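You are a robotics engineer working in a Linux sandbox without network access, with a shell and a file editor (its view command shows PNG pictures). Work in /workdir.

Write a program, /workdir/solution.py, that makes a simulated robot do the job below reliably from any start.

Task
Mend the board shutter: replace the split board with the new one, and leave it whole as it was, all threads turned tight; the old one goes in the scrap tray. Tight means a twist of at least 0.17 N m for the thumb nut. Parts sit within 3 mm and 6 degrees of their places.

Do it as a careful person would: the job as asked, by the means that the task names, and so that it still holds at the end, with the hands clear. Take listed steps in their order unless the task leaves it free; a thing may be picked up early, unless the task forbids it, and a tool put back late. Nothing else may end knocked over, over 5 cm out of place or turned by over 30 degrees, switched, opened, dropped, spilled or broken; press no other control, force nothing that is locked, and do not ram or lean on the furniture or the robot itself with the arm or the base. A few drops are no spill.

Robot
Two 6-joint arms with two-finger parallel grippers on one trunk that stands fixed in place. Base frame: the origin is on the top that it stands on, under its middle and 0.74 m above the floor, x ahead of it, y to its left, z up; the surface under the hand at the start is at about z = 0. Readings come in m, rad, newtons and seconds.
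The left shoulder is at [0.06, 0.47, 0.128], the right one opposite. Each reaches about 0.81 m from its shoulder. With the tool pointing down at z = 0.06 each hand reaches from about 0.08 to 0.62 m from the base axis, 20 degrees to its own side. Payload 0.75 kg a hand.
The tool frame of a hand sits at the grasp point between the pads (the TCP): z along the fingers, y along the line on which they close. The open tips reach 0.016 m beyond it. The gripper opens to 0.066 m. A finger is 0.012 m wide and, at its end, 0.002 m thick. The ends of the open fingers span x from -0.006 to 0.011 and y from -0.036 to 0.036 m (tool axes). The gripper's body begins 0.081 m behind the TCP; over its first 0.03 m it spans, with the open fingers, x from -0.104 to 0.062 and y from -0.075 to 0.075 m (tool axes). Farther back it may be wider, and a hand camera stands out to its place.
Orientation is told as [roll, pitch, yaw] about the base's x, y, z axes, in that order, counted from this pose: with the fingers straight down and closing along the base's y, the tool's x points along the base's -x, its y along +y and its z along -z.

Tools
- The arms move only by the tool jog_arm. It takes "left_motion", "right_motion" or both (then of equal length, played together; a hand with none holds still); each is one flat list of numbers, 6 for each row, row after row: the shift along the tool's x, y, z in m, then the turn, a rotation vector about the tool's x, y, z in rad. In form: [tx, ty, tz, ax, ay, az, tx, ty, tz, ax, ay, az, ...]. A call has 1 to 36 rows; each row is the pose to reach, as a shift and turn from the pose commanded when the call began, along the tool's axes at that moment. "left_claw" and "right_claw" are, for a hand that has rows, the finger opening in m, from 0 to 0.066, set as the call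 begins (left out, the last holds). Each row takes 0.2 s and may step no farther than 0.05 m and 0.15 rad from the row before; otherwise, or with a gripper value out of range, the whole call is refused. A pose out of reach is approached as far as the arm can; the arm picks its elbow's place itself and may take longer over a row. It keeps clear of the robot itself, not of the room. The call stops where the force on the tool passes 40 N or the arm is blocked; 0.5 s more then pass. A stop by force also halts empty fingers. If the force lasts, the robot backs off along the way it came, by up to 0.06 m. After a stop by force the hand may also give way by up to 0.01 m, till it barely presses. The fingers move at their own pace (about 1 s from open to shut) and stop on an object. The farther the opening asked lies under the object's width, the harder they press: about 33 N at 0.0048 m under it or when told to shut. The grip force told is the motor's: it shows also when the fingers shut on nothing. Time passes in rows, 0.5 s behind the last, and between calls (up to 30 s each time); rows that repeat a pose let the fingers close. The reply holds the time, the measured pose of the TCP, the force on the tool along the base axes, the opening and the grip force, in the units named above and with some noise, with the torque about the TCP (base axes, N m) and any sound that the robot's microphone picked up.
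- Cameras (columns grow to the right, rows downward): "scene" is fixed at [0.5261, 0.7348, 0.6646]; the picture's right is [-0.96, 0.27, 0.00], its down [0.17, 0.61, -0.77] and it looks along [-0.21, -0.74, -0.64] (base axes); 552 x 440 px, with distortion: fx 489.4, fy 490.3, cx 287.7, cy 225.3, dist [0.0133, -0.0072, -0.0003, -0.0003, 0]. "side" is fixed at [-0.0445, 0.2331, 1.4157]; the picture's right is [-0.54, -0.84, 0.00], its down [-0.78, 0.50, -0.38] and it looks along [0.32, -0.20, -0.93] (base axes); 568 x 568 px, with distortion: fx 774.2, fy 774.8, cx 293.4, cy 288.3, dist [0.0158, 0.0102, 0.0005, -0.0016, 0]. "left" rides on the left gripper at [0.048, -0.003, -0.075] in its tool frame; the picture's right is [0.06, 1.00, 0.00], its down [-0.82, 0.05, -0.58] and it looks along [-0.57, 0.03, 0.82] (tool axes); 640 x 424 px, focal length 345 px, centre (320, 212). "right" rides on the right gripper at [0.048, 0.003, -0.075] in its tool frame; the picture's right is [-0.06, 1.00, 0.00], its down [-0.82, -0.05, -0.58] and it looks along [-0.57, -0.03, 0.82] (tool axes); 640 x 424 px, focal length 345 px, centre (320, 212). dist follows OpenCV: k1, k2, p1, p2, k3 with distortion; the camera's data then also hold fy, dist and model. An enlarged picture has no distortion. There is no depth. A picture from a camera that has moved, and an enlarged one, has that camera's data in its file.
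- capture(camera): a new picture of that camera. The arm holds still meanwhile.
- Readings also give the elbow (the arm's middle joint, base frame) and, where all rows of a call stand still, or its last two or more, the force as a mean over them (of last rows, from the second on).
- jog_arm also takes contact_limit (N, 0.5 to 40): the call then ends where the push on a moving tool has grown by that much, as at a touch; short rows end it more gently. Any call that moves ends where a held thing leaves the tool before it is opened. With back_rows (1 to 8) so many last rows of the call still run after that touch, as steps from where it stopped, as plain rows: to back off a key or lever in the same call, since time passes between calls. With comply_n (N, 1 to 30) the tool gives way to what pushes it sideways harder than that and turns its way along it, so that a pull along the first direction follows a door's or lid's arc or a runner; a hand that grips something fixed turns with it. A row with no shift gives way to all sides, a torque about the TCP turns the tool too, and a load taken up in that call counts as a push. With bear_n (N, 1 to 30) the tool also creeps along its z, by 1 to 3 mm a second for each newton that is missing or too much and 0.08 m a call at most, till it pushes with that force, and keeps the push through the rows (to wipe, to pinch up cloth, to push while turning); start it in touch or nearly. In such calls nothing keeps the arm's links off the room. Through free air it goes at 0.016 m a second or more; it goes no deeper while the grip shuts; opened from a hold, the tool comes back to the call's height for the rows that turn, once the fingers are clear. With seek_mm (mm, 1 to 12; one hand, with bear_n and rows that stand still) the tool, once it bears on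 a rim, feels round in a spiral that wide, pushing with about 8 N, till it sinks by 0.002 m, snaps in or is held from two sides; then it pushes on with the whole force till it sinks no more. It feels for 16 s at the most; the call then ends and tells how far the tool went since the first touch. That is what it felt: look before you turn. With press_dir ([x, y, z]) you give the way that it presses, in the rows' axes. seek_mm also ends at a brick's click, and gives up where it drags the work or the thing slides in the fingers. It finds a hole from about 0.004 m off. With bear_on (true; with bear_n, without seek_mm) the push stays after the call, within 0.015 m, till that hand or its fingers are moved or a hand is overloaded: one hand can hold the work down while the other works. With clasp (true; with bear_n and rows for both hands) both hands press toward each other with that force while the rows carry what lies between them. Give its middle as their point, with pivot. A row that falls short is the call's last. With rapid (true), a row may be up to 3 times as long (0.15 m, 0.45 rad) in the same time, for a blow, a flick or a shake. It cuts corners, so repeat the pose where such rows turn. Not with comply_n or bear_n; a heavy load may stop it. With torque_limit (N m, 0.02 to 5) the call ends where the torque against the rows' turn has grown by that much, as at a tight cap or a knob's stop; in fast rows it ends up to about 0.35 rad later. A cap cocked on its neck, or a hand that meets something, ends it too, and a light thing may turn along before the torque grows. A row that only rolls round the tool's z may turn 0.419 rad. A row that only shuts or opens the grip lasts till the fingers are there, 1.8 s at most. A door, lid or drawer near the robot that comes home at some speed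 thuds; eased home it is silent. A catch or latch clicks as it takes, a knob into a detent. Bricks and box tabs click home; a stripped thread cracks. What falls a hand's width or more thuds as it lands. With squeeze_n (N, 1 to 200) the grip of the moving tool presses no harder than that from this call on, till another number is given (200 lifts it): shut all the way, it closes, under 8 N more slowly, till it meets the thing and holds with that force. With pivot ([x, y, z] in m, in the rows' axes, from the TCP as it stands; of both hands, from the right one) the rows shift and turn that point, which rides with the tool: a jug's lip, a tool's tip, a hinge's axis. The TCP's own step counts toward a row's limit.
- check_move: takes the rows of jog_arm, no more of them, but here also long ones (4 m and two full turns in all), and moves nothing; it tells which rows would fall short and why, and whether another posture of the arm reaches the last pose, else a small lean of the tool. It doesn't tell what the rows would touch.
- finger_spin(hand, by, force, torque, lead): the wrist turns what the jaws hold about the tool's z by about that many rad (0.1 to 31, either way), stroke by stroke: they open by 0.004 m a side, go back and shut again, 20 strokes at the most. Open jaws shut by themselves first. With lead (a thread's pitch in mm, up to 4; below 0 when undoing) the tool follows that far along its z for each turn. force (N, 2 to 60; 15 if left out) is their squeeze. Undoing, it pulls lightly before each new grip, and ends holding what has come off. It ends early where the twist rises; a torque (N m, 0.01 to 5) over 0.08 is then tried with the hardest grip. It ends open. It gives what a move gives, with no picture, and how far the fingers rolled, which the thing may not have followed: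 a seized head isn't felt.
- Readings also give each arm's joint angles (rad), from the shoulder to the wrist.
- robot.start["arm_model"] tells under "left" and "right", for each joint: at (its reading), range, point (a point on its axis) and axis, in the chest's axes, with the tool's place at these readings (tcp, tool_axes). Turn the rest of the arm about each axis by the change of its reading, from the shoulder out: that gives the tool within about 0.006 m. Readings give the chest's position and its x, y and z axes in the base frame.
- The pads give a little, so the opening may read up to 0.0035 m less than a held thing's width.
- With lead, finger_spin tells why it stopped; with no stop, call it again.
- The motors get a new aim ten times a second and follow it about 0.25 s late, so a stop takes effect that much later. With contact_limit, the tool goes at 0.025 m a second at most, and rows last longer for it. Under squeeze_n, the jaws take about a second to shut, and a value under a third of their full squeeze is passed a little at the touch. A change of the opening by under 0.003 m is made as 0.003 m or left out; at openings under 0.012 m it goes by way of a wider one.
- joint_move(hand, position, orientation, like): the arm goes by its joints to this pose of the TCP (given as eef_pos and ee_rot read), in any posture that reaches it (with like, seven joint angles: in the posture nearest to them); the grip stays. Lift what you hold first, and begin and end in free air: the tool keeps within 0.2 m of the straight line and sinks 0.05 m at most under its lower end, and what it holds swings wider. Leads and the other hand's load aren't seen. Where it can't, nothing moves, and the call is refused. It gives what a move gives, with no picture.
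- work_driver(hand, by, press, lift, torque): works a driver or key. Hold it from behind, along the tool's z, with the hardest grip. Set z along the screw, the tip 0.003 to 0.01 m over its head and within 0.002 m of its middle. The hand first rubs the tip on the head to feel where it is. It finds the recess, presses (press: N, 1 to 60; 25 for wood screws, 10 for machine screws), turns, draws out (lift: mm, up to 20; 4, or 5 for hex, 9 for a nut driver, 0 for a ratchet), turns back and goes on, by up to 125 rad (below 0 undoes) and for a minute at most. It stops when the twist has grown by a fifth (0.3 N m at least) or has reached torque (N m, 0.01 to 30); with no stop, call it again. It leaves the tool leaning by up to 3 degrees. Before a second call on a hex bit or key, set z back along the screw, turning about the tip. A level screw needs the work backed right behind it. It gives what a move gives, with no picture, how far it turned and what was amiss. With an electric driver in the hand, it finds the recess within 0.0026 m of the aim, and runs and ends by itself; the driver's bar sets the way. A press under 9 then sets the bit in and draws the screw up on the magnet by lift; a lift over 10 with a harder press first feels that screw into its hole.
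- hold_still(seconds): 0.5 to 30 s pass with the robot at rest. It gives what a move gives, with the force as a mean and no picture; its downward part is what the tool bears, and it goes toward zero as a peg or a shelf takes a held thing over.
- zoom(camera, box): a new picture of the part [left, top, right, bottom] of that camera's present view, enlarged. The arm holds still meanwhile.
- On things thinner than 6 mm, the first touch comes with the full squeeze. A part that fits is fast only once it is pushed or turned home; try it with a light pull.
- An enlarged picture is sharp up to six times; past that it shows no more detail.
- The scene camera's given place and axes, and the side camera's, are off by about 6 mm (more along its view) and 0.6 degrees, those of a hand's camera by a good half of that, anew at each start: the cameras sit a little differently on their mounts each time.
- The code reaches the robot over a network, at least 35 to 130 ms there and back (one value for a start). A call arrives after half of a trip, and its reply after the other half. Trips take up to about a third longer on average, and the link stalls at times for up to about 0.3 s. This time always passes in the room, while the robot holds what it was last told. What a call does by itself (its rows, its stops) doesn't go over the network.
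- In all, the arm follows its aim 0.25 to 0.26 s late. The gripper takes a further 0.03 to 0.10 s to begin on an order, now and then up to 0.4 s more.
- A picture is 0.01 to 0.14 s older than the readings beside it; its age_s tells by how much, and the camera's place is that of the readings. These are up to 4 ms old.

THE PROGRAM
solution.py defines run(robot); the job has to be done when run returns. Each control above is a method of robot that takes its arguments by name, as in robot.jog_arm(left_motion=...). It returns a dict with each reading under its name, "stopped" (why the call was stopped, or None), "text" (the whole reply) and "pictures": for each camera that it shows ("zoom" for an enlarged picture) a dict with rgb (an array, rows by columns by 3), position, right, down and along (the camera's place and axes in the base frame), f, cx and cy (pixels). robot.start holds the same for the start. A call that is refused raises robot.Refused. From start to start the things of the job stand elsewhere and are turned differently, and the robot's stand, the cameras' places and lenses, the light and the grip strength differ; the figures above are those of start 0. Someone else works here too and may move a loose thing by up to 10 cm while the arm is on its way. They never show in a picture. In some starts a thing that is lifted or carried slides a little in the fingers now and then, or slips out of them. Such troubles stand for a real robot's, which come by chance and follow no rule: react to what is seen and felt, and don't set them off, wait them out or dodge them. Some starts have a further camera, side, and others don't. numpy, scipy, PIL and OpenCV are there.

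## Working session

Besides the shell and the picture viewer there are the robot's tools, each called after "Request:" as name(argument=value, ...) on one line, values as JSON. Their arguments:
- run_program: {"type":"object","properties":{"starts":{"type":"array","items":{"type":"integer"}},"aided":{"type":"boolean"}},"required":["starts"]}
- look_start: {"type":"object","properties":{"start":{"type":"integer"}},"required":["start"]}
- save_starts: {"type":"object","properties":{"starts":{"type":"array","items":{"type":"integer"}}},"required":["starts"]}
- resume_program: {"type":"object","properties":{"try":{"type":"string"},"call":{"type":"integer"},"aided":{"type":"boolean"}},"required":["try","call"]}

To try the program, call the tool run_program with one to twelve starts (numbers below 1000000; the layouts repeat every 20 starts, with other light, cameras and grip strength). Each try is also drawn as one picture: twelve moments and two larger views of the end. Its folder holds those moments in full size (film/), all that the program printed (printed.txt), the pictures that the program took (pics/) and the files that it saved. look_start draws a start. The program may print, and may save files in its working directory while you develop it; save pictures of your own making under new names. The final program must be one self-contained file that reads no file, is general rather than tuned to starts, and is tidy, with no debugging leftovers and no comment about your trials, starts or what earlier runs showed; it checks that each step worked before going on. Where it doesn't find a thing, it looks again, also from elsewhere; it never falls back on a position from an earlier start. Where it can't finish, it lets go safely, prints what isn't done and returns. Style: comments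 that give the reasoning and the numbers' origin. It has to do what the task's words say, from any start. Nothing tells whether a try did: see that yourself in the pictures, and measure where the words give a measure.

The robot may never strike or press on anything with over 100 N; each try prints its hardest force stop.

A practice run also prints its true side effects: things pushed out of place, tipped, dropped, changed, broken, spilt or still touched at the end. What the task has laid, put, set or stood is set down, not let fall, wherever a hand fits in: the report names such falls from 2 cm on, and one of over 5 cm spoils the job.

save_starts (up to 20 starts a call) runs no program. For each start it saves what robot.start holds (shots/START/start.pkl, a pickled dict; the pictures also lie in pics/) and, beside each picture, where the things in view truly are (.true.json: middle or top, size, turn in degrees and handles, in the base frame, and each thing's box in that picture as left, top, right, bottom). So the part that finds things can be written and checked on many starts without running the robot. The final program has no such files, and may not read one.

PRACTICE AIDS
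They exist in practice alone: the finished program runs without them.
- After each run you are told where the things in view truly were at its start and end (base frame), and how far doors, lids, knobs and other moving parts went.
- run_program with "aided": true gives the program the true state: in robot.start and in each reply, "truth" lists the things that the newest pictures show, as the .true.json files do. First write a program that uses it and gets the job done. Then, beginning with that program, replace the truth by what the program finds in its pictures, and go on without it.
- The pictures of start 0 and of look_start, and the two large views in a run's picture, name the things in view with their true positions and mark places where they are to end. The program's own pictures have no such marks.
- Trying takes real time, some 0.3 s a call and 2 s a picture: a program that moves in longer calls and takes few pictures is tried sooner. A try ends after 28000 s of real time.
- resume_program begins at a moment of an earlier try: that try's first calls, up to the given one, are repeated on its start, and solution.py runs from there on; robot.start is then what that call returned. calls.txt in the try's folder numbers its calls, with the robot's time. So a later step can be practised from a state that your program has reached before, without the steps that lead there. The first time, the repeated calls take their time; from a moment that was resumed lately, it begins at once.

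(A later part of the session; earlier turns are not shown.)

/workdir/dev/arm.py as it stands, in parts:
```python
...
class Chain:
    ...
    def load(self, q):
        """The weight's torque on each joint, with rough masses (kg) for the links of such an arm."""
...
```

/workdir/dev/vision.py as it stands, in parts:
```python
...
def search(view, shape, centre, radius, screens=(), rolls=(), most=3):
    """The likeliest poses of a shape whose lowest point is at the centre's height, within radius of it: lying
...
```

Request:
run_program(starts=[35,36,37,38,39,40,41,42,43,44,45,46])

```text
start 35: the program ran to its end; ended at 1122 s after 519 calls; force stops 0; side effects: none; picture: runs/025_start35/film.png
truly, at the start (base frame, m): new board middle [0.471, -0.275, 0.031], turned -90.0 degrees; strap hinge middle [0.289, 0.05, 0.053], turned -90.0 degrees; strap hinge middle [0.289, -0.16, 0.053], turned -90.0 degrees; thumb nut middle [0.229, 0.05, 0.056], turned -90.0 degrees; thumb nut middle [0.371, 0.05, 0.056], turned -90.0 degrees; thumb nut middle [0.229, -0.16, 0.056], turned -90.0 degrees; thumb nut middle [0.371, -0.16, 0.056], turned -90.0 degrees; split board middle [0.3, -0.055, 0.037], turned -90.0 degrees; scrap top [0.47, 0.18, 0.016], turned -90.0 degrees; nut dish middle [0.3, -0.365, 0.019], turned -90.0 degrees; board shutter middle [0.3, -0.055, 0.036], turned -90.0 degrees; scrap tray middle [0.47, 0.18, 0.027], turned -90.0 degrees; repair jig board middle [0.346, -0.055, 0.012], turned -90.0 degrees; leaflet middle [0.626, -0.055, 0.133], turned -90.0 degrees
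truly, at the end (base frame, m): new board middle [0.3, -0.054, 0.037], turned -90.0 degrees; strap hinge middle [0.291, 0.049, 0.053], turned -90.0 degrees; strap hinge middle [0.289, -0.16, 0.053], turned -90.0 degrees; thumb nut middle [0.23, 0.051, 0.056], turned -125.0 degrees; thumb nut middle [0.372, 0.05, 0.056], turned -125.0 degrees; thumb nut middle [0.229, -0.159, 0.056], turned -127.0 degrees; thumb nut middle [0.371, -0.16, 0.056], turned -125.0 degrees; split board middle [0.474, 0.179, 0.023], turned -91.0 degrees; scrap top [0.468, 0.18, 0.016], turned -89.0 degrees; nut dish middle [0.3, -0.365, 0.019], turned -90.0 degrees; scrap tray middle [0.468, 0.18, 0.027], turned -89.0 degrees; paint caddy middle [0.311, 0.755, 0.036], turned -90.0 degrees; board shutter middle [0.3, -0.055, 0.036], turned -90.0 degrees; repair jig board middle [0.346, -0.055, 0.012], turned -90.0 degrees
done at 1122.2

start 36: the program ran to its end; ended at 1179 s after 528 calls; force stops 0; side effects: none; picture: runs/025_start36/film.png
truly, at the start (base frame, m): new board middle [0.471, -0.275, 0.031], turned -90.0 degrees; strap hinge middle [0.289, 0.05, 0.053], turned -90.0 degrees; strap hinge middle [0.289, -0.16, 0.053], turned -90.0 degrees; thumb nut middle [0.229, 0.05, 0.056], turned -90.0 degrees; thumb nut middle [0.371, 0.05, 0.056], turned -90.0 degrees; thumb nut middle [0.229, -0.16, 0.056], turned -90.0 degrees; thumb nut middle [0.371, -0.16, 0.056], turned -90.0 degrees; split board middle [0.3, -0.055, 0.037], turned -90.0 degrees; scrap top [0.47, 0.18, 0.016], turned -90.0 degrees; board shutter middle [0.3, -0.055, 0.036], turned -90.0 degrees; repair jig board middle [0.346, -0.055, 0.012], turned -90.0 degrees; nut dish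 middle [0.3, -0.365, 0.019], turned -90.0 degrees; scrap tray middle [0.47, 0.18, 0.027], turned -90.0 degrees; leaflet middle [0.626, -0.055, 0.133], turned -90.0 degrees
truly, at the end (base frame, m): new board middle [0.3, -0.054, 0.037], turned -90.0 degrees; strap hinge middle [0.289, 0.05, 0.053], turned -90.0 degrees; strap hinge middle [0.289, -0.16, 0.053], turned -90.0 degrees; thumb nut middle [0.229, 0.05, 0.056], turned -127.0 degrees; thumb nut middle [0.371, 0.05, 0.056], turned 101.0 degrees; thumb nut middle [0.228, -0.16, 0.056], turned -130.0 degrees; thumb nut middle [0.37, -0.16, 0.056], turned -126.0 degrees; split board middle [0.472, 0.18, 0.023], turned -90.0 degrees; scrap top [0.47, 0.18, 0.016], turned -90.0 degrees; nut dish middle [0.3, -0.365, 0.019], turned -90.0 degrees; scrap tray middle [0.47, 0.18, 0.027], turned -90.0 degrees; board shutter middle [0.299, -0.055, 0.036], turned -90.0 degrees; repair jig board middle [0.346, -0.055, 0.012], turned -90.0 degrees
done at 1179.2

start 37: the program ran to its end; ended at 1102 s after 495 calls; force stops 0; side effects: none; picture: runs/025_start37/film.png
truly, at the start (base frame, m): new board middle [0.471, -0.275, 0.031], turned -90.0 degrees; strap hinge middle [0.289, 0.05, 0.053], turned -90.0 degrees; strap hinge middle [0.289, -0.16, 0.053], turned -90.0 degrees; thumb nut middle [0.229, 0.05, 0.056], turned -90.0 degrees; thumb nut middle [0.371, 0.05, 0.056], turned -90.0 degrees; thumb nut middle [0.229, -0.16, 0.056], turned -90.0 degrees; thumb nut middle [0.371, -0.16, 0.056], turned -90.0 degrees; split board middle [0.3, -0.055, 0.037], turned -90.0 degrees; scrap top [0.47, 0.18, 0.016], turned -90.0 degrees; nut dish middle [0.3, -0.365, 0.019],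 turned -90.0 degrees; board shutter middle [0.3, -0.055, 0.036], turned -90.0 degrees; repair jig board middle [0.346, -0.055, 0.012], turned -90.0 degrees; scrap tray middle [0.47, 0.18, 0.027], turned -90.0 degrees; leaflet middle [0.626, -0.055, 0.133], turned -90.0 degrees
truly, at the end (base frame, m): new board middle [0.3, -0.054, 0.037], turned -90.0 degrees; strap hinge middle [0.288, 0.049, 0.053], turned -90.0 degrees; strap hinge middle [0.288, -0.159, 0.053], turned -90.0 degrees; thumb nut middle [0.229, 0.05, 0.056], turned -127.0 degrees; thumb nut middle [0.371, 0.05, 0.056], turned -127.0 degrees; thumb nut middle [0.228, -0.16, 0.056], turned -127.0 degrees; thumb nut middle [0.37, -0.16, 0.056], turned -125.0 degrees; split board middle [0.47, 0.184, 0.023], turned -90.0 degrees; scrap top [0.47, 0.18, 0.016], turned -90.0 degrees; nut dish middle [0.3, -0.365, 0.019], turned -90.0 degrees; roller sleeve middle [0.327, 0.682, 0.056], turned -90.0 degrees; roller sleeve middle [0.327, 0.755, 0.056], turned -90.0 degrees; paint caddy middle [0.311, 0.755, 0.036], turned -90.0 degrees; scrap tray middle [0.47, 0.18, 0.027], turned -90.0 degrees; board shutter middle [0.299, -0.055, 0.036], turned -90.0 degrees; repair jig board middle [0.346, -0.055, 0.012], turned -90.0 degrees
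done at 1102.0

start 38: the program ran to its end; ended at 1125 s after 517 calls; force stops 0; side effects: none; picture: runs/025_start38/film.png
truly, at the start (base frame, m): new board middle [0.471, -0.275, 0.031], turned -90.0 degrees; strap hinge middle [0.289, 0.05, 0.053], turned -90.0 degrees; strap hinge middle [0.289, -0.16, 0.053], turned -90.0 degrees; thumb nut middle [0.229, 0.05, 0.056], turned -90.0 degrees; thumb nut middle [0.371, 0.05, 0.056], turned -90.0 degrees; thumb nut middle [0.229, -0.16, 0.056], turned -90.0 degrees; thumb nut middle [0.371, -0.16, 0.056], turned -90.0 degrees; split board middle [0.3, -0.055, 0.037], turned -90.0 degrees; scrap top [0.47, 0.18, 0.016], turned -90.0 degrees; board shutter middle [0.3, -0.055, 0.036], turned -90.0 degrees; nut dish middle [0.3, -0.365, 0.019], turned -90.0 degrees; repair jig board middle [0.346, -0.055, 0.012], turned -90.0 degrees; scrap tray middle [0.47, 0.18, 0.027], turned -90.0 degrees; leaflet middle [0.626, -0.055, 0.133], turned -90.0 degrees
truly, at the end (base frame, m): new board middle [0.3, -0.055, 0.037], turned -90.0 degrees; strap hinge middle [0.287, 0.048, 0.053], turned -90.0 degrees; strap hinge middle [0.289, -0.161, 0.053], turned -90.0 degrees; thumb nut middle [0.228, 0.049, 0.056], turned -128.0 degrees; thumb nut middle [0.37, 0.049, 0.056], turned -126.0 degrees; thumb nut middle [0.228, -0.161, 0.056], turned -124.0 degrees; thumb nut middle [0.37, -0.161, 0.056], turned -126.0 degrees; split board middle [0.472, 0.179, 0.023], turned -90.0 degrees; scrap top [0.47, 0.18, 0.016], turned -90.0 degrees; nut dish middle [0.3, -0.365, 0.019], turned -90.0 degrees; scrap tray middle [0.47, 0.18, 0.027], turned -90.0 degrees; board shutter middle [0.299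, -0.056, 0.036], turned -90.0 degrees; repair jig board middle [0.346, -0.055, 0.012], turned -90.0 degrees
done at 1125.2

start 39: the program ran to its end; ended at 1338 s after 624 calls; force stops 0; side effects: none; picture: runs/025_start39/film.png
truly, at the start (base frame, m): new board middle [0.471, -0.275, 0.031], turned -90.0 degrees; strap hinge middle [0.289, 0.05, 0.053], turned -90.0 degrees; strap hinge middle [0.289, -0.16, 0.053], turned -90.0 degrees; thumb nut middle [0.229, 0.05, 0.056], turned -90.0 degrees; thumb nut middle [0.371, 0.05, 0.056], turned -90.0 degrees; thumb nut middle [0.229, -0.16, 0.056], turned -90.0 degrees; thumb nut middle [0.371, -0.16, 0.056], turned -90.0 degrees; split board middle [0.3, -0.055, 0.037], turned -90.0 degrees; scrap top [0.47, 0.18, 0.016], turned -90.0 degrees; board shutter middle [0.3, -0.055, 0.036], turned -90.0 degrees; repair jig board middle [0.346, -0.055, 0.012], turned -90.0 degrees; scrap tray middle [0.47, 0.18, 0.027], turned -90.0 degrees; nut dish middle [0.3, -0.365, 0.019], turned -90.0 degrees; leaflet middle [0.626, -0.055, 0.133], turned -90.0 degrees
truly, at the end (base frame, m): new board middle [0.3, -0.056, 0.037], turned -90.0 degrees; strap hinge middle [0.29, 0.049, 0.053], turned -90.0 degrees; strap hinge middle [0.287, -0.16, 0.053], turned -90.0 degrees; thumb nut middle [0.229, 0.05, 0.056], turned -124.0 degrees; thumb nut middle [0.371, 0.049, 0.056], turned -125.0 degrees; thumb nut middle [0.228, -0.16, 0.056], turned -127.0 degrees; thumb nut middle [0.37, -0.161, 0.056], turned -137.0 degrees; split board middle [0.47, 0.181, 0.023], turned -90.0 degrees; scrap top [0.47, 0.18, 0.016], turned -90.0 degrees; nut dish middle [0.3, -0.365, 0.019], turned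 -90.0 degrees; scrap tray middle [0.47, 0.18, 0.027], turned -90.0 degrees; board shutter middle [0.3, -0.055, 0.036], turned -90.0 degrees; repair jig board middle [0.346, -0.055, 0.012], turned -90.0 degrees
done at 1337.6

start 40: the program ran to its end; ended at 1157 s after 529 calls; force stops 0; side effects: none; picture: runs/025_start40/film.png
truly, at the start (base frame, m): new board middle [0.471, -0.275, 0.031], turned -90.0 degrees; strap hinge middle [0.289, 0.05, 0.053], turned -90.0 degrees; strap hinge middle [0.289, -0.16, 0.053], turned -90.0 degrees; thumb nut middle [0.229, 0.05, 0.056], turned -90.0 degrees; thumb nut middle [0.371, 0.05, 0.056], turned -90.0 degrees; thumb nut middle [0.229, -0.16, 0.056], turned -90.0 degrees; thumb nut middle [0.371, -0.16, 0.056], turned -90.0 degrees; split board middle [0.3, -0.055, 0.037], turned -90.0 degrees; scrap top [0.47, 0.18, 0.016], turned -90.0 degrees; board shutter middle [0.3, -0.055, 0.036], turned -90.0 degrees; repair jig board middle [0.346, -0.055, 0.012], turned -90.0 degrees; scrap tray middle [0.47, 0.18, 0.027], turned -90.0 degrees; nut dish middle [0.3, -0.365, 0.019], turned -90.0 degrees; leaflet middle [0.631, -0.045, 0.133], turned -90.0 degrees
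truly, at the end (base frame, m): new board middle [0.299, -0.054, 0.037], turned -90.0 degrees; strap hinge middle [0.29, 0.05, 0.053], turned -90.0 degrees; strap hinge middle [0.289, -0.158, 0.053], turned -90.0 degrees; thumb nut middle [0.229, 0.051, 0.056], turned -128.0 degrees; thumb nut middle [0.371, 0.051, 0.056], turned -129.0 degrees; thumb nut middle [0.228, -0.159, 0.056], turned -127.0 degrees; thumb nut middle [0.37, -0.159, 0.056], turned -126.0 degrees; split board middle [0.47, 0.181, 0.023], turned -90.0 degrees; scrap top [0.47, 0.18, 0.016], turned -90.0 degrees; nut dish middle [0.3, -0.365, 0.019], turned -90.0 degrees; paint caddy middle [0.311, 0.755, 0.036], turned -90.0 degrees; scrap tray middle [0.47, 0.18, 0.027], turned -90.0 degrees; board shutter middle [0.299, -0.054, 0.036], turned -90.0 degrees; repair jig board middle [0.346, -0.055, 0.012], turned -90.0 degrees
done at 1156.6

start 41: the program ran to its end; ended at 1122 s after 520 calls; force stops 0; side effects: none; picture: runs/025_start41/film.png
truly, at the start (base frame, m): new board middle [0.471, -0.275, 0.031], turned -90.0 degrees; strap hinge middle [0.289, 0.05, 0.053], turned -90.0 degrees; strap hinge middle [0.289, -0.16, 0.053], turned -90.0 degrees; thumb nut middle [0.229, 0.05, 0.056], turned -90.0 degrees; thumb nut middle [0.371, 0.05, 0.056], turned -90.0 degrees; thumb nut middle [0.229, -0.16, 0.056], turned -90.0 degrees; thumb nut middle [0.371, -0.16, 0.056], turned -90.0 degrees; split board middle [0.3, -0.055, 0.037], turned -90.0 degrees; scrap top [0.47, 0.18, 0.016], turned -90.0 degrees; scrap tray middle [0.47, 0.18, 0.027], turned -90.0 degrees; board shutter middle [0.3, -0.055, 0.036], turned -90.0 degrees; repair jig board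 middle [0.346, -0.055, 0.012], turned -90.0 degrees; nut dish middle [0.3, -0.365, 0.019], turned -90.0 degrees; leaflet middle [0.629, -0.092, 0.133], turned -91.0 degrees
truly, at the end (base frame, m): new board middle [0.3, -0.054, 0.037], turned -90.0 degrees; strap hinge middle [0.289, 0.05, 0.053], turned -90.0 degrees; strap hinge middle [0.289, -0.159, 0.053], turned -90.0 degrees; thumb nut middle [0.228, 0.05, 0.056], turned -161.0 degrees; thumb nut middle [0.37, 0.05, 0.056], turned -126.0 degrees; thumb nut middle [0.228, -0.16, 0.056], turned -129.0 degrees; thumb nut middle [0.37, -0.16, 0.056], turned -121.0 degrees; split board middle [0.471, 0.181, 0.023], turned -90.0 degrees; scrap top [0.47, 0.18, 0.016], turned -90.0 degrees; nut dish middle [0.3, -0.365, 0.019], turned -90.0 degrees; roller sleeve middle [0.327, 0.682, 0.056], turned -90.0 degrees; scrap tray middle [0.47, 0.18, 0.027], turned -90.0 degrees; paint caddy middle [0.311, 0.755, 0.036], turned -90.0 degrees; board shutter middle [0.299, -0.055, 0.036], turned -90.0 degrees; repair jig board middle [0.346, -0.055, 0.012], turned -90.0 degrees
done at 1122.1

start 42: the program ran to its end; ended at 1200 s after 520 calls; force stops 0; side effects: none; picture: runs/025_start42/film.png
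truly, at the start (base frame, m): new board middle [0.471, -0.225, 0.031], turned -90.0 degrees; strap hinge middle [0.289, 0.1, 0.053], turned -90.0 degrees; strap hinge middle [0.289, -0.11, 0.053], turned -90.0 degrees; thumb nut middle [0.229, 0.1, 0.056], turned -90.0 degrees; thumb nut middle [0.371, 0.1, 0.056], turned -90.0 degrees; thumb nut middle [0.229, -0.11, 0.056], turned -90.0 degrees; thumb nut middle [0.371, -0.11, 0.056], turned -90.0 degrees; split board middle [0.3, -0.005, 0.037], turned -90.0 degrees; scrap top [0.47, 0.23, 0.016], turned -90.0 degrees; board shutter middle [0.3, -0.005, 0.036], turned -90.0 degrees; repair jig board middle [0.346, -0.005, 0.012], turned -90.0 degrees; scrap tray middle [0.47, 0.23, 0.027], turned -90.0 degrees; nut dish middle [0.3, -0.315, 0.019], turned -90.0 degrees; leaflet middle [0.626, -0.005, 0.133], turned -90.0 degrees
truly, at the end (base frame, m): new board middle [0.299, -0.005, 0.037], turned -90.0 degrees; strap hinge middle [0.287, 0.1, 0.053], turned -90.0 degrees; strap hinge middle [0.288, -0.11, 0.053], turned -90.0 degrees; thumb nut middle [0.228, 0.1, 0.056], turned 41.0 degrees; thumb nut middle [0.37, 0.1, 0.056], turned -125.0 degrees; thumb nut middle [0.228, -0.11, 0.056], turned -127.0 degrees; thumb nut middle [0.37, -0.11, 0.056], turned -127.0 degrees; split board middle [0.471, 0.23, 0.023], turned -90.0 degrees; scrap top [0.47, 0.23, 0.016], turned -90.0 degrees; nut dish middle [0.3, -0.315, 0.019], turned -90.0 degrees; scrap tray middle [0.47, 0.23, 0.027], turned -90.0 degrees
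done at 1199.6

start 43: the program ran to its end; ended at 1152 s after 520 calls; force stops 0; side effects: none; picture: runs/025_start43/film.png
truly, at the start (base frame, m): new board middle [0.471, -0.275, 0.031], turned -90.0 degrees; strap hinge middle [0.289, 0.05, 0.053], turned -90.0 degrees; strap hinge middle [0.289, -0.16, 0.053], turned -90.0 degrees; thumb nut middle [0.229, 0.05, 0.056], turned -90.0 degrees; thumb nut middle [0.371, 0.05, 0.056], turned -90.0 degrees; thumb nut middle [0.229, -0.16, 0.056], turned -90.0 degrees; thumb nut middle [0.371, -0.16, 0.056], turned -90.0 degrees; split board middle [0.3, -0.055, 0.037], turned -90.0 degrees; scrap top [0.47, 0.18, 0.016], turned -90.0 degrees; board shutter middle [0.3, -0.055, 0.036], turned -90.0 degrees; repair jig board middle [0.346, -0.055, 0.012], turned -90.0 degrees; scrap tray middle [0.47, 0.18, 0.027], turned -90.0 degrees; nut dish middle [0.3, -0.365, 0.019], turned -90.0 degrees; leaflet middle [0.626, -0.055, 0.133], turned -90.0 degrees
truly, at the end (base frame, m): new board middle [0.3, -0.055, 0.037], turned -90.0 degrees; strap hinge middle [0.287, 0.049, 0.053], turned -90.0 degrees; strap hinge middle [0.288, -0.16, 0.053], turned -90.0 degrees; thumb nut middle [0.228, 0.049, 0.056], turned -126.0 degrees; thumb nut middle [0.37, 0.049, 0.056], turned -158.0 degrees; thumb nut middle [0.228, -0.161, 0.056], turned -126.0 degrees; thumb nut middle [0.37, -0.161, 0.056], turned -125.0 degrees; split board middle [0.472, 0.181, 0.023], turned -90.0 degrees; scrap top [0.47, 0.18, 0.016], turned -90.0 degrees; nut dish middle [0.3, -0.365, 0.019], turned -90.0 degrees; paint caddy middle [0.311, 0.755, 0.036], turned -90.0 degrees; board shutter middle [0.299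, -0.056, 0.036], turned -90.0 degrees; scrap tray middle [0.47, 0.18, 0.027], turned -90.0 degrees; repair jig board middle [0.346, -0.055, 0.012], turned -90.0 degrees
done at 1152.1

start 44: the program ran to its end; ended at 1195 s after 541 calls; force stops 0; side effects: none; picture: runs/025_start44/film.png
truly, at the start (base frame, m): new board middle [0.471, -0.225, 0.031], turned -90.0 degrees; strap hinge middle [0.289, 0.1, 0.053], turned -90.0 degrees; strap hinge middle [0.289, -0.11, 0.053], turned -90.0 degrees; thumb nut middle [0.229, 0.1, 0.056], turned -90.0 degrees; thumb nut middle [0.371, 0.1, 0.056], turned -90.0 degrees; thumb nut middle [0.229, -0.11, 0.056], turned -90.0 degrees; thumb nut middle [0.371, -0.11, 0.056], turned -90.0 degrees; split board middle [0.3, -0.005, 0.037], turned -90.0 degrees; scrap top [0.47, 0.23, 0.016], turned -90.0 degrees; board shutter middle [0.3, -0.005, 0.036], turned -90.0 degrees; nut dish middle [0.3, -0.315, 0.019], turned -90.0 degrees; repair jig board middle [0.346, -0.005, 0.012], turned -90.0 degrees; scrap tray middle [0.47, 0.23, 0.027], turned -90.0 degrees; leaflet middle [0.626, -0.005, 0.133], turned -90.0 degrees
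truly, at the end (base frame, m): new board middle [0.299, -0.005, 0.037], turned -90.0 degrees; strap hinge middle [0.288, 0.1, 0.053], turned -90.0 degrees; strap hinge middle [0.289, -0.109, 0.053], turned -90.0 degrees; thumb nut middle [0.229, 0.1, 0.056], turned -129.0 degrees; thumb nut middle [0.371, 0.1, 0.056], turned -126.0 degrees; thumb nut middle [0.228, -0.11, 0.056], turned -125.0 degrees; thumb nut middle [0.37, -0.11, 0.056], turned -126.0 degrees; split board middle [0.472, 0.232, 0.023], turned -90.0 degrees; scrap top [0.47, 0.23, 0.016], turned -90.0 degrees; nut dish middle [0.3, -0.315, 0.019], turned -90.0 degrees; scrap tray middle [0.47, 0.23, 0.027], turned -90.0 degrees
done at 1195.1

start 45: the program ran to its end; ended at 1168 s after 535 calls; force stops 0; side effects: none; picture: runs/025_start45/film.png
truly, at the start (base frame, m): new board middle [0.471, -0.275, 0.031], turned -90.0 degrees; strap hinge middle [0.289, 0.05, 0.053], turned -90.0 degrees; strap hinge middle [0.289, -0.16, 0.053], turned -90.0 degrees; thumb nut middle [0.229, 0.05, 0.056], turned -90.0 degrees; thumb nut middle [0.371, 0.05, 0.056], turned -90.0 degrees; thumb nut middle [0.229, -0.16, 0.056], turned -90.0 degrees; thumb nut middle [0.371, -0.16, 0.056], turned -90.0 degrees; split board middle [0.3, -0.055, 0.037], turned -90.0 degrees; scrap top [0.47, 0.18, 0.016], turned -90.0 degrees; nut dish middle [0.3, -0.365, 0.019], turned -90.0 degrees; board shutter middle [0.3, -0.055, 0.036], turned -90.0 degrees; scrap tray middle [0.47, 0.18, 0.027], turned -90.0 degrees; repair jig board middle [0.346, -0.055, 0.012], turned -90.0 degrees; leaflet middle [0.626, -0.055, 0.133], turned -90.0 degrees
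truly, at the end (base frame, m): new board middle [0.299, -0.054, 0.037], turned -90.0 degrees; strap hinge middle [0.288, 0.05, 0.053], turned -90.0 degrees; strap hinge middle [0.288, -0.159, 0.053], turned -90.0 degrees; thumb nut middle [0.228, 0.051, 0.056], turned -130.0 degrees; thumb nut middle [0.37, 0.051, 0.056], turned -126.0 degrees; thumb nut middle [0.228, -0.159, 0.056], turned -126.0 degrees; thumb nut middle [0.37, -0.159, 0.056], turned -125.0 degrees; split board middle [0.471, 0.18, 0.023], turned -90.0 degrees; scrap top [0.47, 0.18, 0.016], turned -90.0 degrees; nut dish middle [0.3, -0.365, 0.019], turned -90.0 degrees; scrap tray middle [0.47, 0.18, 0.027], turned -90.0 degrees; board shutter middle [0.299, -0.054, 0.036], turned -90.0 degrees; repair jig board middle [0.346, -0.055, 0.012], turned -90.0 degrees
done at 1168.0

start 46: the program ran to its end; ended at 1183 s after 549 calls; force stops 0; side effects: none; picture: runs/025_start46/film.png
truly, at the start (base frame, m): new board middle [0.471, -0.275, 0.031], turned -90.0 degrees; strap hinge middle [0.289, 0.05, 0.053], turned -90.0 degrees; strap hinge middle [0.289, -0.16, 0.053], turned -90.0 degrees; thumb nut middle [0.229, 0.05, 0.056], turned -90.0 degrees; thumb nut middle [0.371, 0.05, 0.056], turned -90.0 degrees; thumb nut middle [0.229, -0.16, 0.056], turned -90.0 degrees; thumb nut middle [0.371, -0.16, 0.056], turned -90.0 degrees; split board middle [0.3, -0.055, 0.037], turned -90.0 degrees; scrap top [0.47, 0.18, 0.016], turned -90.0 degrees; board shutter middle [0.3, -0.055, 0.036], turned -90.0 degrees; scrap tray middle [0.47, 0.18, 0.027], turned -90.0 degrees; repair jig board middle [0.346, -0.055, 0.012], turned -90.0 degrees; nut dish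 middle [0.3, -0.365, 0.019], turned -90.0 degrees; leaflet middle [0.626, -0.055, 0.133], turned -90.0 degrees
truly, at the end (base frame, m): new board middle [0.3, -0.055, 0.037], turned -90.0 degrees; strap hinge middle [0.288, 0.051, 0.053], turned -90.0 degrees; strap hinge middle [0.288, -0.159, 0.053], turned -90.0 degrees; thumb nut middle [0.229, 0.05, 0.056], turned -126.0 degrees; thumb nut middle [0.371, 0.05, 0.056], turned -153.0 degrees; thumb nut middle [0.228, -0.16, 0.056], turned -127.0 degrees; thumb nut middle [0.37, -0.16, 0.056], turned -127.0 degrees; split board middle [0.47, 0.18, 0.023], turned -90.0 degrees; scrap top [0.47, 0.18, 0.016], turned -90.0 degrees; nut dish middle [0.3, -0.365, 0.019], turned -90.0 degrees; scrap tray middle [0.47, 0.18, 0.027], turned -90.0 degrees; board shutter middle [0.3, -0.055, 0.036], turned -90.0 degrees; repair jig board middle [0.346, -0.055, 0.012], turned -90.0 degrees
done at 1182.9
```

```bash
cd /workdir; python3 rep.py 025 150 | cut -c1-170 | head -120
```

```text
##### runs/025_start35 done at 1122.2
presses [1, 1, 1, 1, 1, 1, 1]
##### runs/025_start36 done at 1179.2
244 t597   confirm new board 1.00 126 change [-4.8 -6.8 -0.4  5.  -1.3  2.4] at [ 171.2 -216.4   24.4    0.6    0.9   -0.4]
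presses [1, 1, 1, 1, 1, 2, 1]
##### runs/025_start37 done at 1102.0
320 t711   hold far left nut 1.00 35 change [-0.6  0.1  2.4 -0.6  4.2 -0.1] slide [ 0.1  0.1  2.2 -0.6  4.2 -0.1] gap 0.022
presses [1, 1, 1, 1, 1, 1, 1]
##### runs/025_start38 done at 1125.2
presses [1, 1, 1, 1, 2, 1, 1]
##### runs/025_start39 done at 1337.6
158 t424   hold far left nut 0.97 33 change [-0.4 -0.1  2.4  0.2  3.5  0.1] slide [-2.8 -0.1  3.1  0.2  3.5  0.1] gap 0.0223
170 t442   confirm far left nut 0.96 50 change [-0.7 -1.1 -3.9  3.2 -1.3  0. ] at [70.2 57.8 44.7  3.2 -1.3 -0.6]
204 t507    ! jog_arm stopped in row 15 (right hand): the held thing left the tool; the commanded pose is now the measured one
205 t507 LOST right strap the fingers are 0 mm apart
271 t654   confirm new board 1.00 119 change [ 7.8  7.1  1.1  0.7 -3.4  4.4] at [ 171.9 -218.8   25.    -0.5    4.     2.7]
471 t1038   hold far right nut 0.27 9 change [ 2.5  0.1  0.6  0.3  0.1 -0.1] slide [ 2.   0.1  0.3  0.3  0.1 -0.1] gap 0.0221
471 t1038   hold far right nut 1.00 34 change [  0.5  -0.    6.8  -6.1 -25.    0.1] slide [ -0.   -0.    6.4  -6.1 -25.    0.1] gap 0.0221
472 t1038 ODD hold
474 t1041 LOST far right nut the far right nut has slid to the fingertips
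484 t1056   fix right 0.68 89 px 3.7 surprise [ 0.5  0.3 -0. ] [ 1.  -0.8  0.4] at [ 69.5 -59.3 217. ]
498 t1081   hold far right nut 0.58 22 change [ 0.2  0.3 -0.1 -0.3 -1.5 -0.3] slide [-0.1  0.2 -1.1 -0.3  0.4 -0.2] gap 0.0221
498 t1081   hold far right nut 1.00 38 change [ 0.5  0.  -1.4  1.1 77.2 -0. ] slide [ 0.2 -0.1 -2.4  1.1 79.1  0.1] gap 0.0221
presses [1, 1, 2, 1, 2, 5, 1]
##### runs/025_start40 done at 1156.6
22 t66   fix left 0.68 25 px 7.7 surprise [ 0.  -0.8  0.9] [-0.3  0.   0.1] at [-63.  294.  217.9]
presses [1, 1, 1, 1, 1, 1, 1]
##### runs/025_start41 done at 1122.1
229 t550   confirm new board 1.00 123 change [ 2.6  5.8 -0.1  3.2  5.2  2.3] at [ 170.4 -220.    23.     3.1    4.2    0.9]
297 t671   hold left strap 0.86 82 change [-2.1 -0.1 -0.3 -0.3  6.6 -0.9] slide [-1.5  0.  -0.1 -1.9  9.7 -4.3] gap 0.0295
308 t684   hold left strap 0.87 80 change [ 2.1  0.1  0.4 -1.1  0.9  1.2] slide [ 0.6  0.1  0.3 -3.  10.6 -3.1] gap 0.0295
presses [1, 1, 3, 1, 2, 1, 1]
##### runs/025_start42 done at 1199.6
140 t368   fix left 1.00 101 px 5.2 surprise [1.  2.7 0.1] [-0.4 -1.5  0.5] at [ 71.8 103.4 111. ]
223 t557   fix left 0.66 104 px 5.4 surprise [ 0.3 -0.7  0.4] [-1.2 -0.6 -0.1] at [-0.9  4.9 66.3]
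223 t557   fix left 0.68 108 px 19.2 surprise [0.2 1.1 0.6] [-7.3 -2.5 -1.8] at [-0.9  4.9 66.3]
421 t986   fix right 0.68 89 px 3.1 surprise [0.  0.5 0.3] [0.2 1.1 0.7] at [  70.6 -101.9   93.8]
presses [1, 1, 1, 1, 1, 2, 1]
##### runs/025_start43 done at 1152.1
8 t16   fix left 0.21 22 px 16.1 surprise [-15.3  11.4  -2.5] [ 3.3  7.2 -0.6] at [130.8 230.5 212.9]
8 t16   fix left 0.21 23 px 25.2 surprise [-13.8   6.2  -1.7] [ 1.5 18.4  1.9] at [130.8 230.5 212.9]
247 t593   confirm new board 1.00 122 change [ 4.6  2.3 -1.5  0.8 -3.5  3.2] at [ 170.5 -220.    24.4   -3.2    5.1    1.1]
presses [1, 1, 1, 3, 1, 1, 1]
##### runs/025_start44 done at 1195.1
presses [1, 1, 1, 1, 1, 1, 1]
##### runs/025_start45 done at 1168.0
240 t581   confirm new board 0.98 119 change [  6.1   6.3  -2.5 -12.1  -0.1   1.1] at [ 170.5 -220.9   25.2    6.9    6.2    0.8]
383 t842   fix left 0.66 88 px 5.5 surprise [-0.5  0.5  0.4] [ 0.3  0.8 -2.6] at [-70.6  58.3  68.6]
383 t842   fix left 0.66 92 px 19.2 surprise [-0.5 -0.2  1. ] [ 0.4  4.6 -2.9] at [-70.6  58.3  68.6]
presses [1, 1, 1, 2, 1, 2, 1]
##### runs/025_start46 done at 1182.9
8 t16   fix left 0.15 22 px 16.9 surprise [-13.4  10.2  -1.7] [0.7 5.8 0.1] at [129.3 229.8 214.4]
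8 t16   fix left 0.15 23 px 25.8 surprise [-11.6   5.   -1.2] [ 0.4 16.4 -1.1] at [129.3 229.8 214.4]
250 t594   confirm new board 1.00 121 change [ 6.9  3.7 -1.7 10.6  0.7  9.6] at [ 173.5 -219.5   24.4    0.9    2.1    4.3]
presses [1, 1, 1, 3, 2, 1, 1]
```

```bash
cd /workdir; python3 - <<'E'
import re,glob,numpy as np
for f in sorted(glob.glob('runs/025_*/out.txt')):
    L=open(f).read().split('\n'); out=[]
    for i,l in enumerate(L):
        if re.search(r't\d+ tight ',l):
            rows=[np.array(re.findall(r'-?\d+',L[i+k]),int) for k in (1,2,3)]
            turned=[x for x in L[:i] if 'stroke turned' in x][-1]
            out.append('%s n%d T%d dtw%d'%(re.search(r'turned (\S+)',turned)[1],len(rows[2]),np.convolve(rows[2],np.ones(3)/3).max(),rows[0][-1]-rows[0][0]))
    print(f[9:16],' | '.join(out))
E
sed -n '/=====.*far right nut/,$p' runs/025_start39/out.txt | sed -n '/===== 13/,/===== 14/p' | grep -v stroke | cut -c1-170 | head -70
```

```text
start35 37.68 n3 T300 dtw98 | 37.60 n4 T300 dtw141 | 37.67 n4 T333 dtw141 | 37.65 n5 T313 dtw193
start36 40.08 n3 T306 dtw89 | 37.73 n3 T333 dtw97 | 37.66 n4 T306 dtw149 | 37.74 n5 T340 dtw190
start37 37.64 n4 T340 dtw147 | 37.69 n4 T306 dtw143 | 37.70 n3 T310 dtw105 | 37.71 n4 T300 dtw145
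start38 37.73 n4 T303 dtw146 | 37.72 n4 T300 dtw145 | 37.67 n4 T306 dtw141 | 37.65 n3 T303 dtw94
start39 37.65 n4 T343 dtw146 | 37.71 n3 T326 dtw98 | 37.90 n3 T320 dtw98 | 37.67 n4 T330 dtw150
start40 37.75 n4 T336 dtw146 | 37.72 n4 T333 dtw148 | 37.66 n5 T326 dtw196 | 37.68 n4 T323 dtw145
start41 37.71 n3 T326 dtw99 | 38.34 n3 T313 dtw96 | 37.65 n3 T300 dtw89 | 37.67 n5 T320 dtw195
start42 37.72 n3 T303 dtw91 | 40.99 n5 T333 dtw199 | 37.66 n4 T310 dtw145 | 37.76 n3 T320 dtw96
start43 38.26 n4 T330 dtw148 | 37.66 n5 T303 dtw192 | 37.70 n3 T333 dtw91 | 37.73 n3 T300 dtw94
start44 37.66 n5 T313 dtw194 | 37.62 n6 T343 dtw243 | 37.70 n4 T313 dtw147 | 37.70 n3 T300 dtw94
start45 37.69 n4 T320 dtw145 | 37.68 n5 T336 dtw185 | 37.69 n3 T323 dtw98 | 37.69 n3 T306 dtw96
start46 38.16 n3 T300 dtw98 | 37.62 n5 T326 dtw187 | 37.67 n4 T316 dtw144 | 37.72 n3 T336 dtw98
461 t1019 ===== 13 fit and tighten the far right nut cpu 61
461 t1019   chose right cost 0.32 grip 0 [ 0.   0.  19.5] lean 0 0 room 4.1
464 t1029   fix right 1.00 119 px 16.6 surprise [-1.2 -0.7  0.2] [ 0.9  0.8 -4. ] at [ 71.5 -59.3  98.8]
464 t1029   confirm far right nut 0.98 51 change [-0.1 -0.   0.3  4.8 -1.7 -0. ] at [ 70.8 -57.3  43.9   9.8  -1.8   1.7]
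468 t1035 at far right nut [ 0.5 -0.3  0.3  4.   4.4  2.2] [-1.2 -2.1 -1.1]
470 t1038 lifted far right nut by 13.0 [ 69.7 -57.5  70.4] 0.0221 33.1 [ 0.1 -0.7 -1.2]
471 t1038   hold far right nut 0.27 9 change [ 2.5  0.1  0.6  0.3  0.1 -0.1] slide [ 2.   0.1  0.3  0.3  0.1 -0.1] gap 0.0221
471 t1038   hold far right nut 1.00 34 change [  0.5  -0.    6.8  -6.1 -25.    0.1] slide [ -0.   -0.    6.4  -6.1 -25.    0.1] gap 0.0221
471 t1038   fix right 0.95 80 px 5.5 surprise [ 0.4 -0.6  0.2] [-0.6  1.4 -1. ] at [ 69.7 -57.5  70.4]
472 t1038   hold far right nut 0.97 37 change [-0.1 -0.   0.4  0.9  0.7  0.1] slide [ -0.1  -0.1   6.8  -5.2 -24.2   0.1] gap 0.0221
472 t1038 ODD hold
473 t1041 carried far right nut 3 of 3 [ 69.3 -58.2  89.3] 0.0221 [-0.1  0.3 -1.1]
474 t1041   hold far right nut 0.94 33 change [-0.4  0.   1.1 -1.1  1.8 -0. ] slide [ -0.5  -0.1   7.9  -6.4 -22.4   0.1] gap 0.0221
474 t1041 LOST far right nut the far right nut has slid to the fingertips
474 t1041 down [ 69.3 -58.2  89.3] short 0.0 [-0.1  0.3 -1.1]
475 t1042 down [ 70.2 -57.1  89.2] short 4.0 [ 0.7  2.  -1.1]
476 t1043 down [ 69.5 -56.5  89.2] short 8.0 [0.3 0.6 0.3]
480 t1050   fix right 0.94 171 px 7.0 surprise [ 0.3 -0.3  0.4] [-0.3 -0.9 -1.5] at [-29.5 -99.1 223. ]
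482 t1053   fix right 0.90 178 px 3.8 surprise [-0.5  0.4 -1.2] [-0.9 -0.7  0.2] at [-31.1 -16.9 221.8]
484 t1056   fix right 0.68 89 px 3.7 surprise [ 0.5  0.3 -0. ] [ 1.  -0.8  0.4] at [ 69.5 -59.3 217. ]
484 t1056   scan far right nut [('0.90', 141, 67, 69.0, -58.0, 44.0, 1), ('0.90', 141, 67, 69.0, -58.0, 44.0, 1), ('0.90', 141, 67, 69.0, -58.0, 44.0, 1)]
485 t1056   scan far right nut [('0.98', 51, 25, 72.0, -59.0, 40.0, 6), ('0.74', 42, 20, 69.0, -59.0, 59.0, 172), ('0.47', 16, 6, 71.0, -65.0, 36.0, 39)]
485 t1056 FOUND far right nut [  71.5  -59.    39.9 -174.3    3.3 3098.6]
485 t1056   chose right cost 1.29 grip 9 [ 0.   0.  22.5] lean 6 0 room 2.4
487 t1065   fix right 0.90 112 px 3.4 surprise [-0.5 -0.1  0.2] [-0.2  0.8  0.7] at [ 66.8 -54.7 103.7]
487 t1065   confirm far right nut 0.96 50 change [-0.8 -1.4  2.1 -5.4 -8.1  0. ] at [  72.1  -57.5   42.  -161.9   -5.3 3099.6]
492 t1073 at far right nut [ 0.2  0.8  0.9 -2.1  4.4  3.6] [ 0.  -0.6 -0.1]
494 t1076 lifted far right nut by 14.9 [ 70.5 -56.7  73.2] 0.0221 33.4 [ 1.   1.1 -1.1]
495 t1076   hold far right nut 0.79 27 change [-0.5 -0.  -0.8  0.1  1.7  0. ] slide [-0.  -0.  -1.2  0.1  1.7  0. ] gap 0.0221
495 t1076   fix right 0.81 65 px 5.4 surprise [0.4 0.3 0.1] [0.4 0.5 0.2] at [ 70.5 -56.7  73.2]
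496 t1081 carried far right nut 7 of 7 [  70.5 -104.9   94.4] 0.0221 [1.1 2.  0. ]
497 t1081   hold far right nut 0.88 30 change [-0.2 -0.1  0.2 -0.1  0.2  0.1] slide [-0.2 -0.1 -1.  -0.   1.9  0.1] gap 0.0221
497 t1081   fix right 0.99 85 px 3.1 surprise [-0.3  0.5  0.2] [-0.2  1.1  0.3] at [  70.5 -104.9   94.4]
498 t1081   hold far right nut 0.58 22 change [ 0.2  0.3 -0.1 -0.3 -1.5 -0.3] slide [-0.1  0.2 -1.1 -0.3  0.4 -0.2] gap 0.0221
498 t1081   hold far right nut 1.00 38 change [ 0.5  0.  -1.4  1.1 77.2 -0. ] slide [ 0.2 -0.1 -2.4  1.1 79.1  0.1] gap 0.0221
502 t1086 hover [-0.2 -0.3  0.3] [ 0.5 -0.   5.9]
503 t1088 PRESSED far right nut 0 [-1.5  0.2 -0.7 -1.1  4.2  5. ] [-4.5 -3.3  3.7]
504 t1089   sunk [-1.5  0.2 -1.  -2.6  5.5  4.9] [-4.2 -4.5  9. ]
506 t1091   hold far right nut 1.00 34 change [-0.  -0.   0.1 -0.1  1.3  0. ] slide [ 0.2 -0.1 -2.3  1.  80.4  0.1] gap 0.0221
506 t1091   fix right 0.91 72 px 5.3 surprise [ 0.4 -0.6  0. ] [-0.2  0.5 -0.6] at [  68.5 -104.7   86.2]
507 t1091   hold far right nut 1.00 38 change [ 0.1 -0.  -0.3  0.5 -1.2 -0. ] slide [ 0.3 -0.1 -2.6  1.4 79.2  0.1] gap 0.0221
510 t1095 hover [-0.3 -0.5  0.5] [-0.3 -1.2 -0.8]
511 t1097 PRESSED far right nut 0 [-0.  -0.8 -0.8 -4.7  0.3 -0.1] [-4.5 -4.6  8. ]
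512 t1098   sunk [ 0.4 -0.4 -0.2 -7.   2.2 -0.5] [-4.1 -5.4 12.9]
514 t1100   hold far right nut 1.00 34 change [-0.2  0.   0.3 -0.6  1.   0. ] slide [ 0.2 -0.1 -2.3  0.8 80.1  0.1] gap 0.0221
514 t1100   fix right 0.93 71 px 5.3 surprise [-0.3  0.3 -0.1] [-0.4  0.9  0.4] at [  70.4 -105.    83. ]
515 t1100   hold far right nut 0.95 36 change [ 0.2 -0.  -0.4  0.5 -1.2 -0. ] slide [ 0.4 -0.1 -2.7  1.3 79.   0.1] gap 0.0221
521 t1108 hover [-0.5  0.   0.7] [ 1.   3.3 -0.3]
522 t1110 PRESSED far right nut 0 [ 0.3  0.6 -0.8  1.   2.1  0.3] [-3.2 -2.8  8.1]
523 t1111   sunk [ 0.4  0.7 -0.7  0.3  2.8  0.2] [ 1.9 -0.3  8.2]
525 t1113   hold far right nut 1.00 34 change [-0.1 -0.1  0.1 -0.6 -3.3  0.1] slide [ 0.3 -0.1 -2.5  0.7 75.6  0.2] gap 0.0221
525 t1113   fix right 0.91 67 px 5.3 surprise [-0.   0.7 -0.1] [-0.2  0.5  2.7] at [  70.1 -107.3   81. ]
526 t1113   hold far right nut 0.82 31 change [ 0.1  0.  -0.2  0.1  0.8 -0. ] slide [ 0.4 -0.1 -2.7  0.8 76.5  0.1] gap 0.0221
532 t1121 hover [-0.1  0.2 -0.2] [ 1.   1.5 -1.8]
533 t1123 PRESSED far right nut 0 [-0.2  1.4 -0.7  3.  -0.3  0.4] [-2.  -1.2  8. ]
534 t1124   sunk [-0.2  1.4 -1.   1.6  1.   0.3] [-2.6 -2.8 14.8]
536 t1125   hold far right nut 0.97 33 change [-0.2  0.   0.3 -0.7  0.2  0. ] slide [ 0.3 -0.1 -2.4  0.  76.6  0.1] gap 0.0221
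536 t1125   fix right 0.97 72 px 5.3 surprise [ 0.2  0.2 -0.1] [-0.5  0.8  2.4] at [  69.8 -106.4   80.9]
537 t1125   hold far right nut 0.87 33 change [ 0.2 -0.  -0.4  0.6 -1.  -0. ] slide [ 0.5 -0.1 -2.7  0.7 75.6  0.1] gap 0.0221
542 t1132 hover [-0.1  0.5  0.2] [-0.  -1.9  4. ]
543 t1134 PRESSED far right nut 0 [ 1.5 -0.3 -4.1 -7.  -0.3  3.6] [-0.9 -0.6 -0.7]
571 t1217    ! jog_arm stopped in row 16 (right hand): the torque grew by the amount asked; the commanded pose is now the measured one
574 t1221 tight far right nut 
 [[316 363 414]
 [ 36  39  38]
 [270 310 380]
 [221 221 221]
 [  1   1   7]]
578 t1225   fix right 0.99 91 px 7.4 surprise [ 0.3  0.2 -0. ] [-0.3  0.9  1.3] at [  68.7 -106.2  106.8]
578 t1225   confirm far right nut 0.90 47 change [ 0.3 -0.3 -0.1 -3.5 -3.9  0. ] at [  71.3 -105.3   47.9   -3.5   -3.9    0. ]
```

```bash
cd /workdir; python3 - <<'E'
import pickle,numpy as np
np.set_printoptions(suppress=True,linewidth=200,precision=4)
log=pickle.load(open('runs/025_start39/log.pkl','rb'))
for i in range(469,479):
    n,k,r=log[i]
    m=np.array(k.get('right_motion',[])).reshape(-1,6)
    print(i+1,n,{a:b for a,b in k.items() if 'motion' not in a},'rows',len(m),(m[-1]*1e3).round(1) if len(m) else '',r['right_eef_pos'],r['right_wrist_force'],r['right_joint angles'],r['stopped'])
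E
grep -h " down " runs/025_*/out.txt | awk '{print}' | cut -c1-100 | head -50
```

```text
470 jog_arm {} rows 7 [ -0.4  -0.1 -13.9  -1.4  -1.7   0.8] [0.3708, -0.1108, 0.0715] [0.1, -0.7, -1.2] [0.862, 0.49, 0.0, 1.398, -0.012, 1.272, 0.801] None
471 capture {'camera': 'right'} rows 0  [0.3708, -0.1108, 0.0715] [0.1, -0.7, -1.2] [0.862, 0.49, 0.0, 1.398, -0.012, 1.272, 0.801] None
472 zoom {'camera': 'right', 'box': [245, 112, 405, 218]} rows 0  [0.3708, -0.1108, 0.0715] [0.1, -0.7, -1.2] [0.862, 0.49, 0.0, 1.398, -0.012, 1.272, 0.801] None
473 jog_arm {'contact_limit': 12} rows 6 [ -1.2  -2.5 -18.4  -4.   12.8  -1. ] [0.3704, -0.1114, 0.0898] [-0.1, 0.3, -1.1] [0.859, 0.473, 0.0, 1.361, -0.003, 1.332, 0.787] None
474 capture {'camera': 'right'} rows 0  [0.3704, -0.1114, 0.0898] [-0.1, 0.3, -1.1] [0.859, 0.473, 0.0, 1.361, -0.003, 1.332, 0.787] None
475 jog_arm {} rows 2 [ 0.2 -0.2  4.   6.   5.9 -0. ] [0.3712, -0.1102, 0.0899] [0.7, 2.0, -1.1] [0.859, 0.473, 0.0, 1.361, -0.003, 1.325, 0.787] None
476 jog_arm {} rows 2 [ 0.2 -0.2  4.   6.   5.9 -0. ] [0.3707, -0.1098, 0.09] [0.3, 0.6, 0.3] [0.859, 0.473, 0.0, 1.361, 0.002, 1.325, 0.787] None
477 jog_arm {'right_claw': 0.035500000000000004} rows 2 [ -0.6   1.9  -8.  -20.3 -13.4   1.2] [0.3708, -0.1098, 0.09] [1.1, 0.9, -0.7] [0.859, 0.473, 0.0, 1.361, 0.002, 1.325, 0.787] None
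478 jog_arm {} rows 9 [ -0.5  -0.9 -40.    0.4  -0.3   2.6] [0.3725, -0.1085, 0.131] [2.6, 3.9, 0.7] [0.857, 0.443, 0.0, 1.269, 0.002, 1.438, 0.787] None
479 jog_arm {'right_claw': 0.066} rows 12 [103.7 -35.  -89.3   7.1 -16.8  10. ] [0.2731, -0.1533, 0.2253] [0.3, 1.5, -0.1] [0.988, 0.072, 0.0, 1.494, -0.016, 1.571, 0.927] None
57 t155 down [-71.4 -59.7  62.8] short 8.0 [-1.6 -3.1  8. ]
93 t246 down [ 69.9 -59.   62. ] short 6.1 [-3.  -3.1  5.2]
132 t343 down [-73.6  59.2  61.8] short 7.0 [1.  1.4 7.2]
168 t433 down [68.7 57.8 64.1] short 7.8 [-2.4  3.7  3.7]
186 t465 down [-31.6 324.3  34.3] short 7.5 [-4.3  4.3 18. ]
208 t506 down [ -11.2 -310.7   37.9] short 7.9 [-6.1 -3.1 19.1]
235 t560 down [173.9 235.8  37.8] short 7.8 [-2.5  1.6  5.1]
56 t159 down [-71.6 -58.9  63.5] short 6.9 [-0.4 -2.4  7.3]
92 t251 down [ 68.6 -57.4  63.6] short 6.7 [-0.8 -2.3  4.6]
131 t351 down [-72.3  58.1  63. ] short 8.7 [-0.1  2.8  5.4]
168 t444 down [70.8 59.6 62.7] short 7.3 [ 1.2 -1.3  6.8]
188 t481 down [-32.7 324.7  33.9] short 6.9 [-4.3  3.6 15.7]
208 t521 down [  -9.6 -310.4   36.9] short 6.8 [-3.8 -1.2 13.9]
236 t578 down [171.1 240.8  40.3] short 8.9 [-3.6  3.3  5.4]
58 t158 down [-72.6 -59.5  62.6] short 7.0 [-1.7 -3.1  7.2]
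95 t249 down [ 69.1 -59.8  64. ] short 7.6 [-1.  -2.1  8.1]
133 t345 down [-70.3  58.8  62.6] short 7.0 [-0.6  2.6  4.7]
168 t434 down [70.4 60.6 62.7] short 8.4 [-1.7  2.8  3.8]
186 t466 down [-28.8 324.4  33.3] short 8.0 [-5.6  6.1 17.1]
208 t507 down [  -8.  -310.9   38.3] short 7.3 [-5.2 -1.6 18.5]
232 t557 down [171.3 242.8  35.8] short 10.0 [-1.6  1.3  6.3]
58 t156 down [-74.5 -60.2  62.2] short 7.4 [-0.2 -1.7  7.6]
98 t250 down [ 70.4 -59.3  64.8] short 6.2 [-1.4 -2.5  4.7]
137 t346 down [-70.6  57.8  62.9] short 9.0 [-1.3  3.3  5.1]
172 t435 down [69.1 58.8 62.1] short 8.6 [-2.5  5.3  5.2]
189 t466 down [-31.4 324.   33.3] short 7.2 [-2.4  2.4 15.3]
211 t507 down [  -9.8 -309.4   36.9] short 6.7 [-2.   0.2  8.8]
236 t558 down [172.5 238.9  37.5] short 9.0 [-1.6  1.9  4.7]
50 t145 down [-72.3 -59.7  64.5] short 8.5 [-1.2 -2.1  7.5]
85 t236 down [ 69.7 -56.6  62.6] short 5.7 [-0.9 -0.8  3.8]
86 t237 down [ 69.5 -56.8  62.7] short 9.8 [-3.  -2.2  8.8]
123 t335 down [-72.3  58.9  61.6] short 8.2 [-0.6  3.2  4.8]
167 t438 down [68.2 59.1 70.8] short 13.0 [-0.7  2.2  0.1]
186 t474 down [-32.2 326.9  32.4] short 5.8 [-4.   4.8 11. ]
187 t474 down [-32.6 327.3  32.3] short 9.5 [-5.2  5.2 20.9]
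237 t581 down [ -10.1 -311.4   41.6] short 5.5 [-5.  -2.  15.5]
238 t582 down [  -9.1 -311.    40.8] short 8.6 [-4.9 -3.1 21.2]
263 t635 down [169.3 238.6  37.6] short 6.5 [-3.8  3.4  4.4]
474 t1041 down [ 69.3 -58.2  89.3] short 0.0 [-0.1  0.3 -1.1]
475 t1042 down [ 70.2 -57.1  89.2] short 4.0 [ 0.7  2.  -1.1]
476 t1043 down [ 69.5 -56.5  89.2] short 8.0 [0.3 0.6 0.3]
57 t160 down [-71.7 -59.2  62.6] short 6.6 [-0.6 -2.9  7.9]
91 t248 down [ 70.7 -61.   63.8] short 7.6 [-2.9 -4.5  6.1]
132 t350 down [-73.2  59.6  64.3] short 6.8 [-1.3  5.2  5.5]
169 t442 down [70.3 59.8 64.5] short 8.1 [-2.9  4.3  3.8]
190 t479 down [-32.  326.8  32.5] short 6.7 [-3.1  2.6 11.6]
213 t522 down [  -5.5 -309.6   37.1] short 7.3 [-4.3 -3.1 17.8]
242 t579 down [169.1 239.   37.8] short 10.5 [-1.8  1.3 -0.2]
49 t136 down [-73.6 -59.3  61.6] short 5.3 [-1.9 -1.5  5.8]
50 t137 down [-73.5 -59.   62.2] short 9.9 [-1.2 -4.5 11.3]
```

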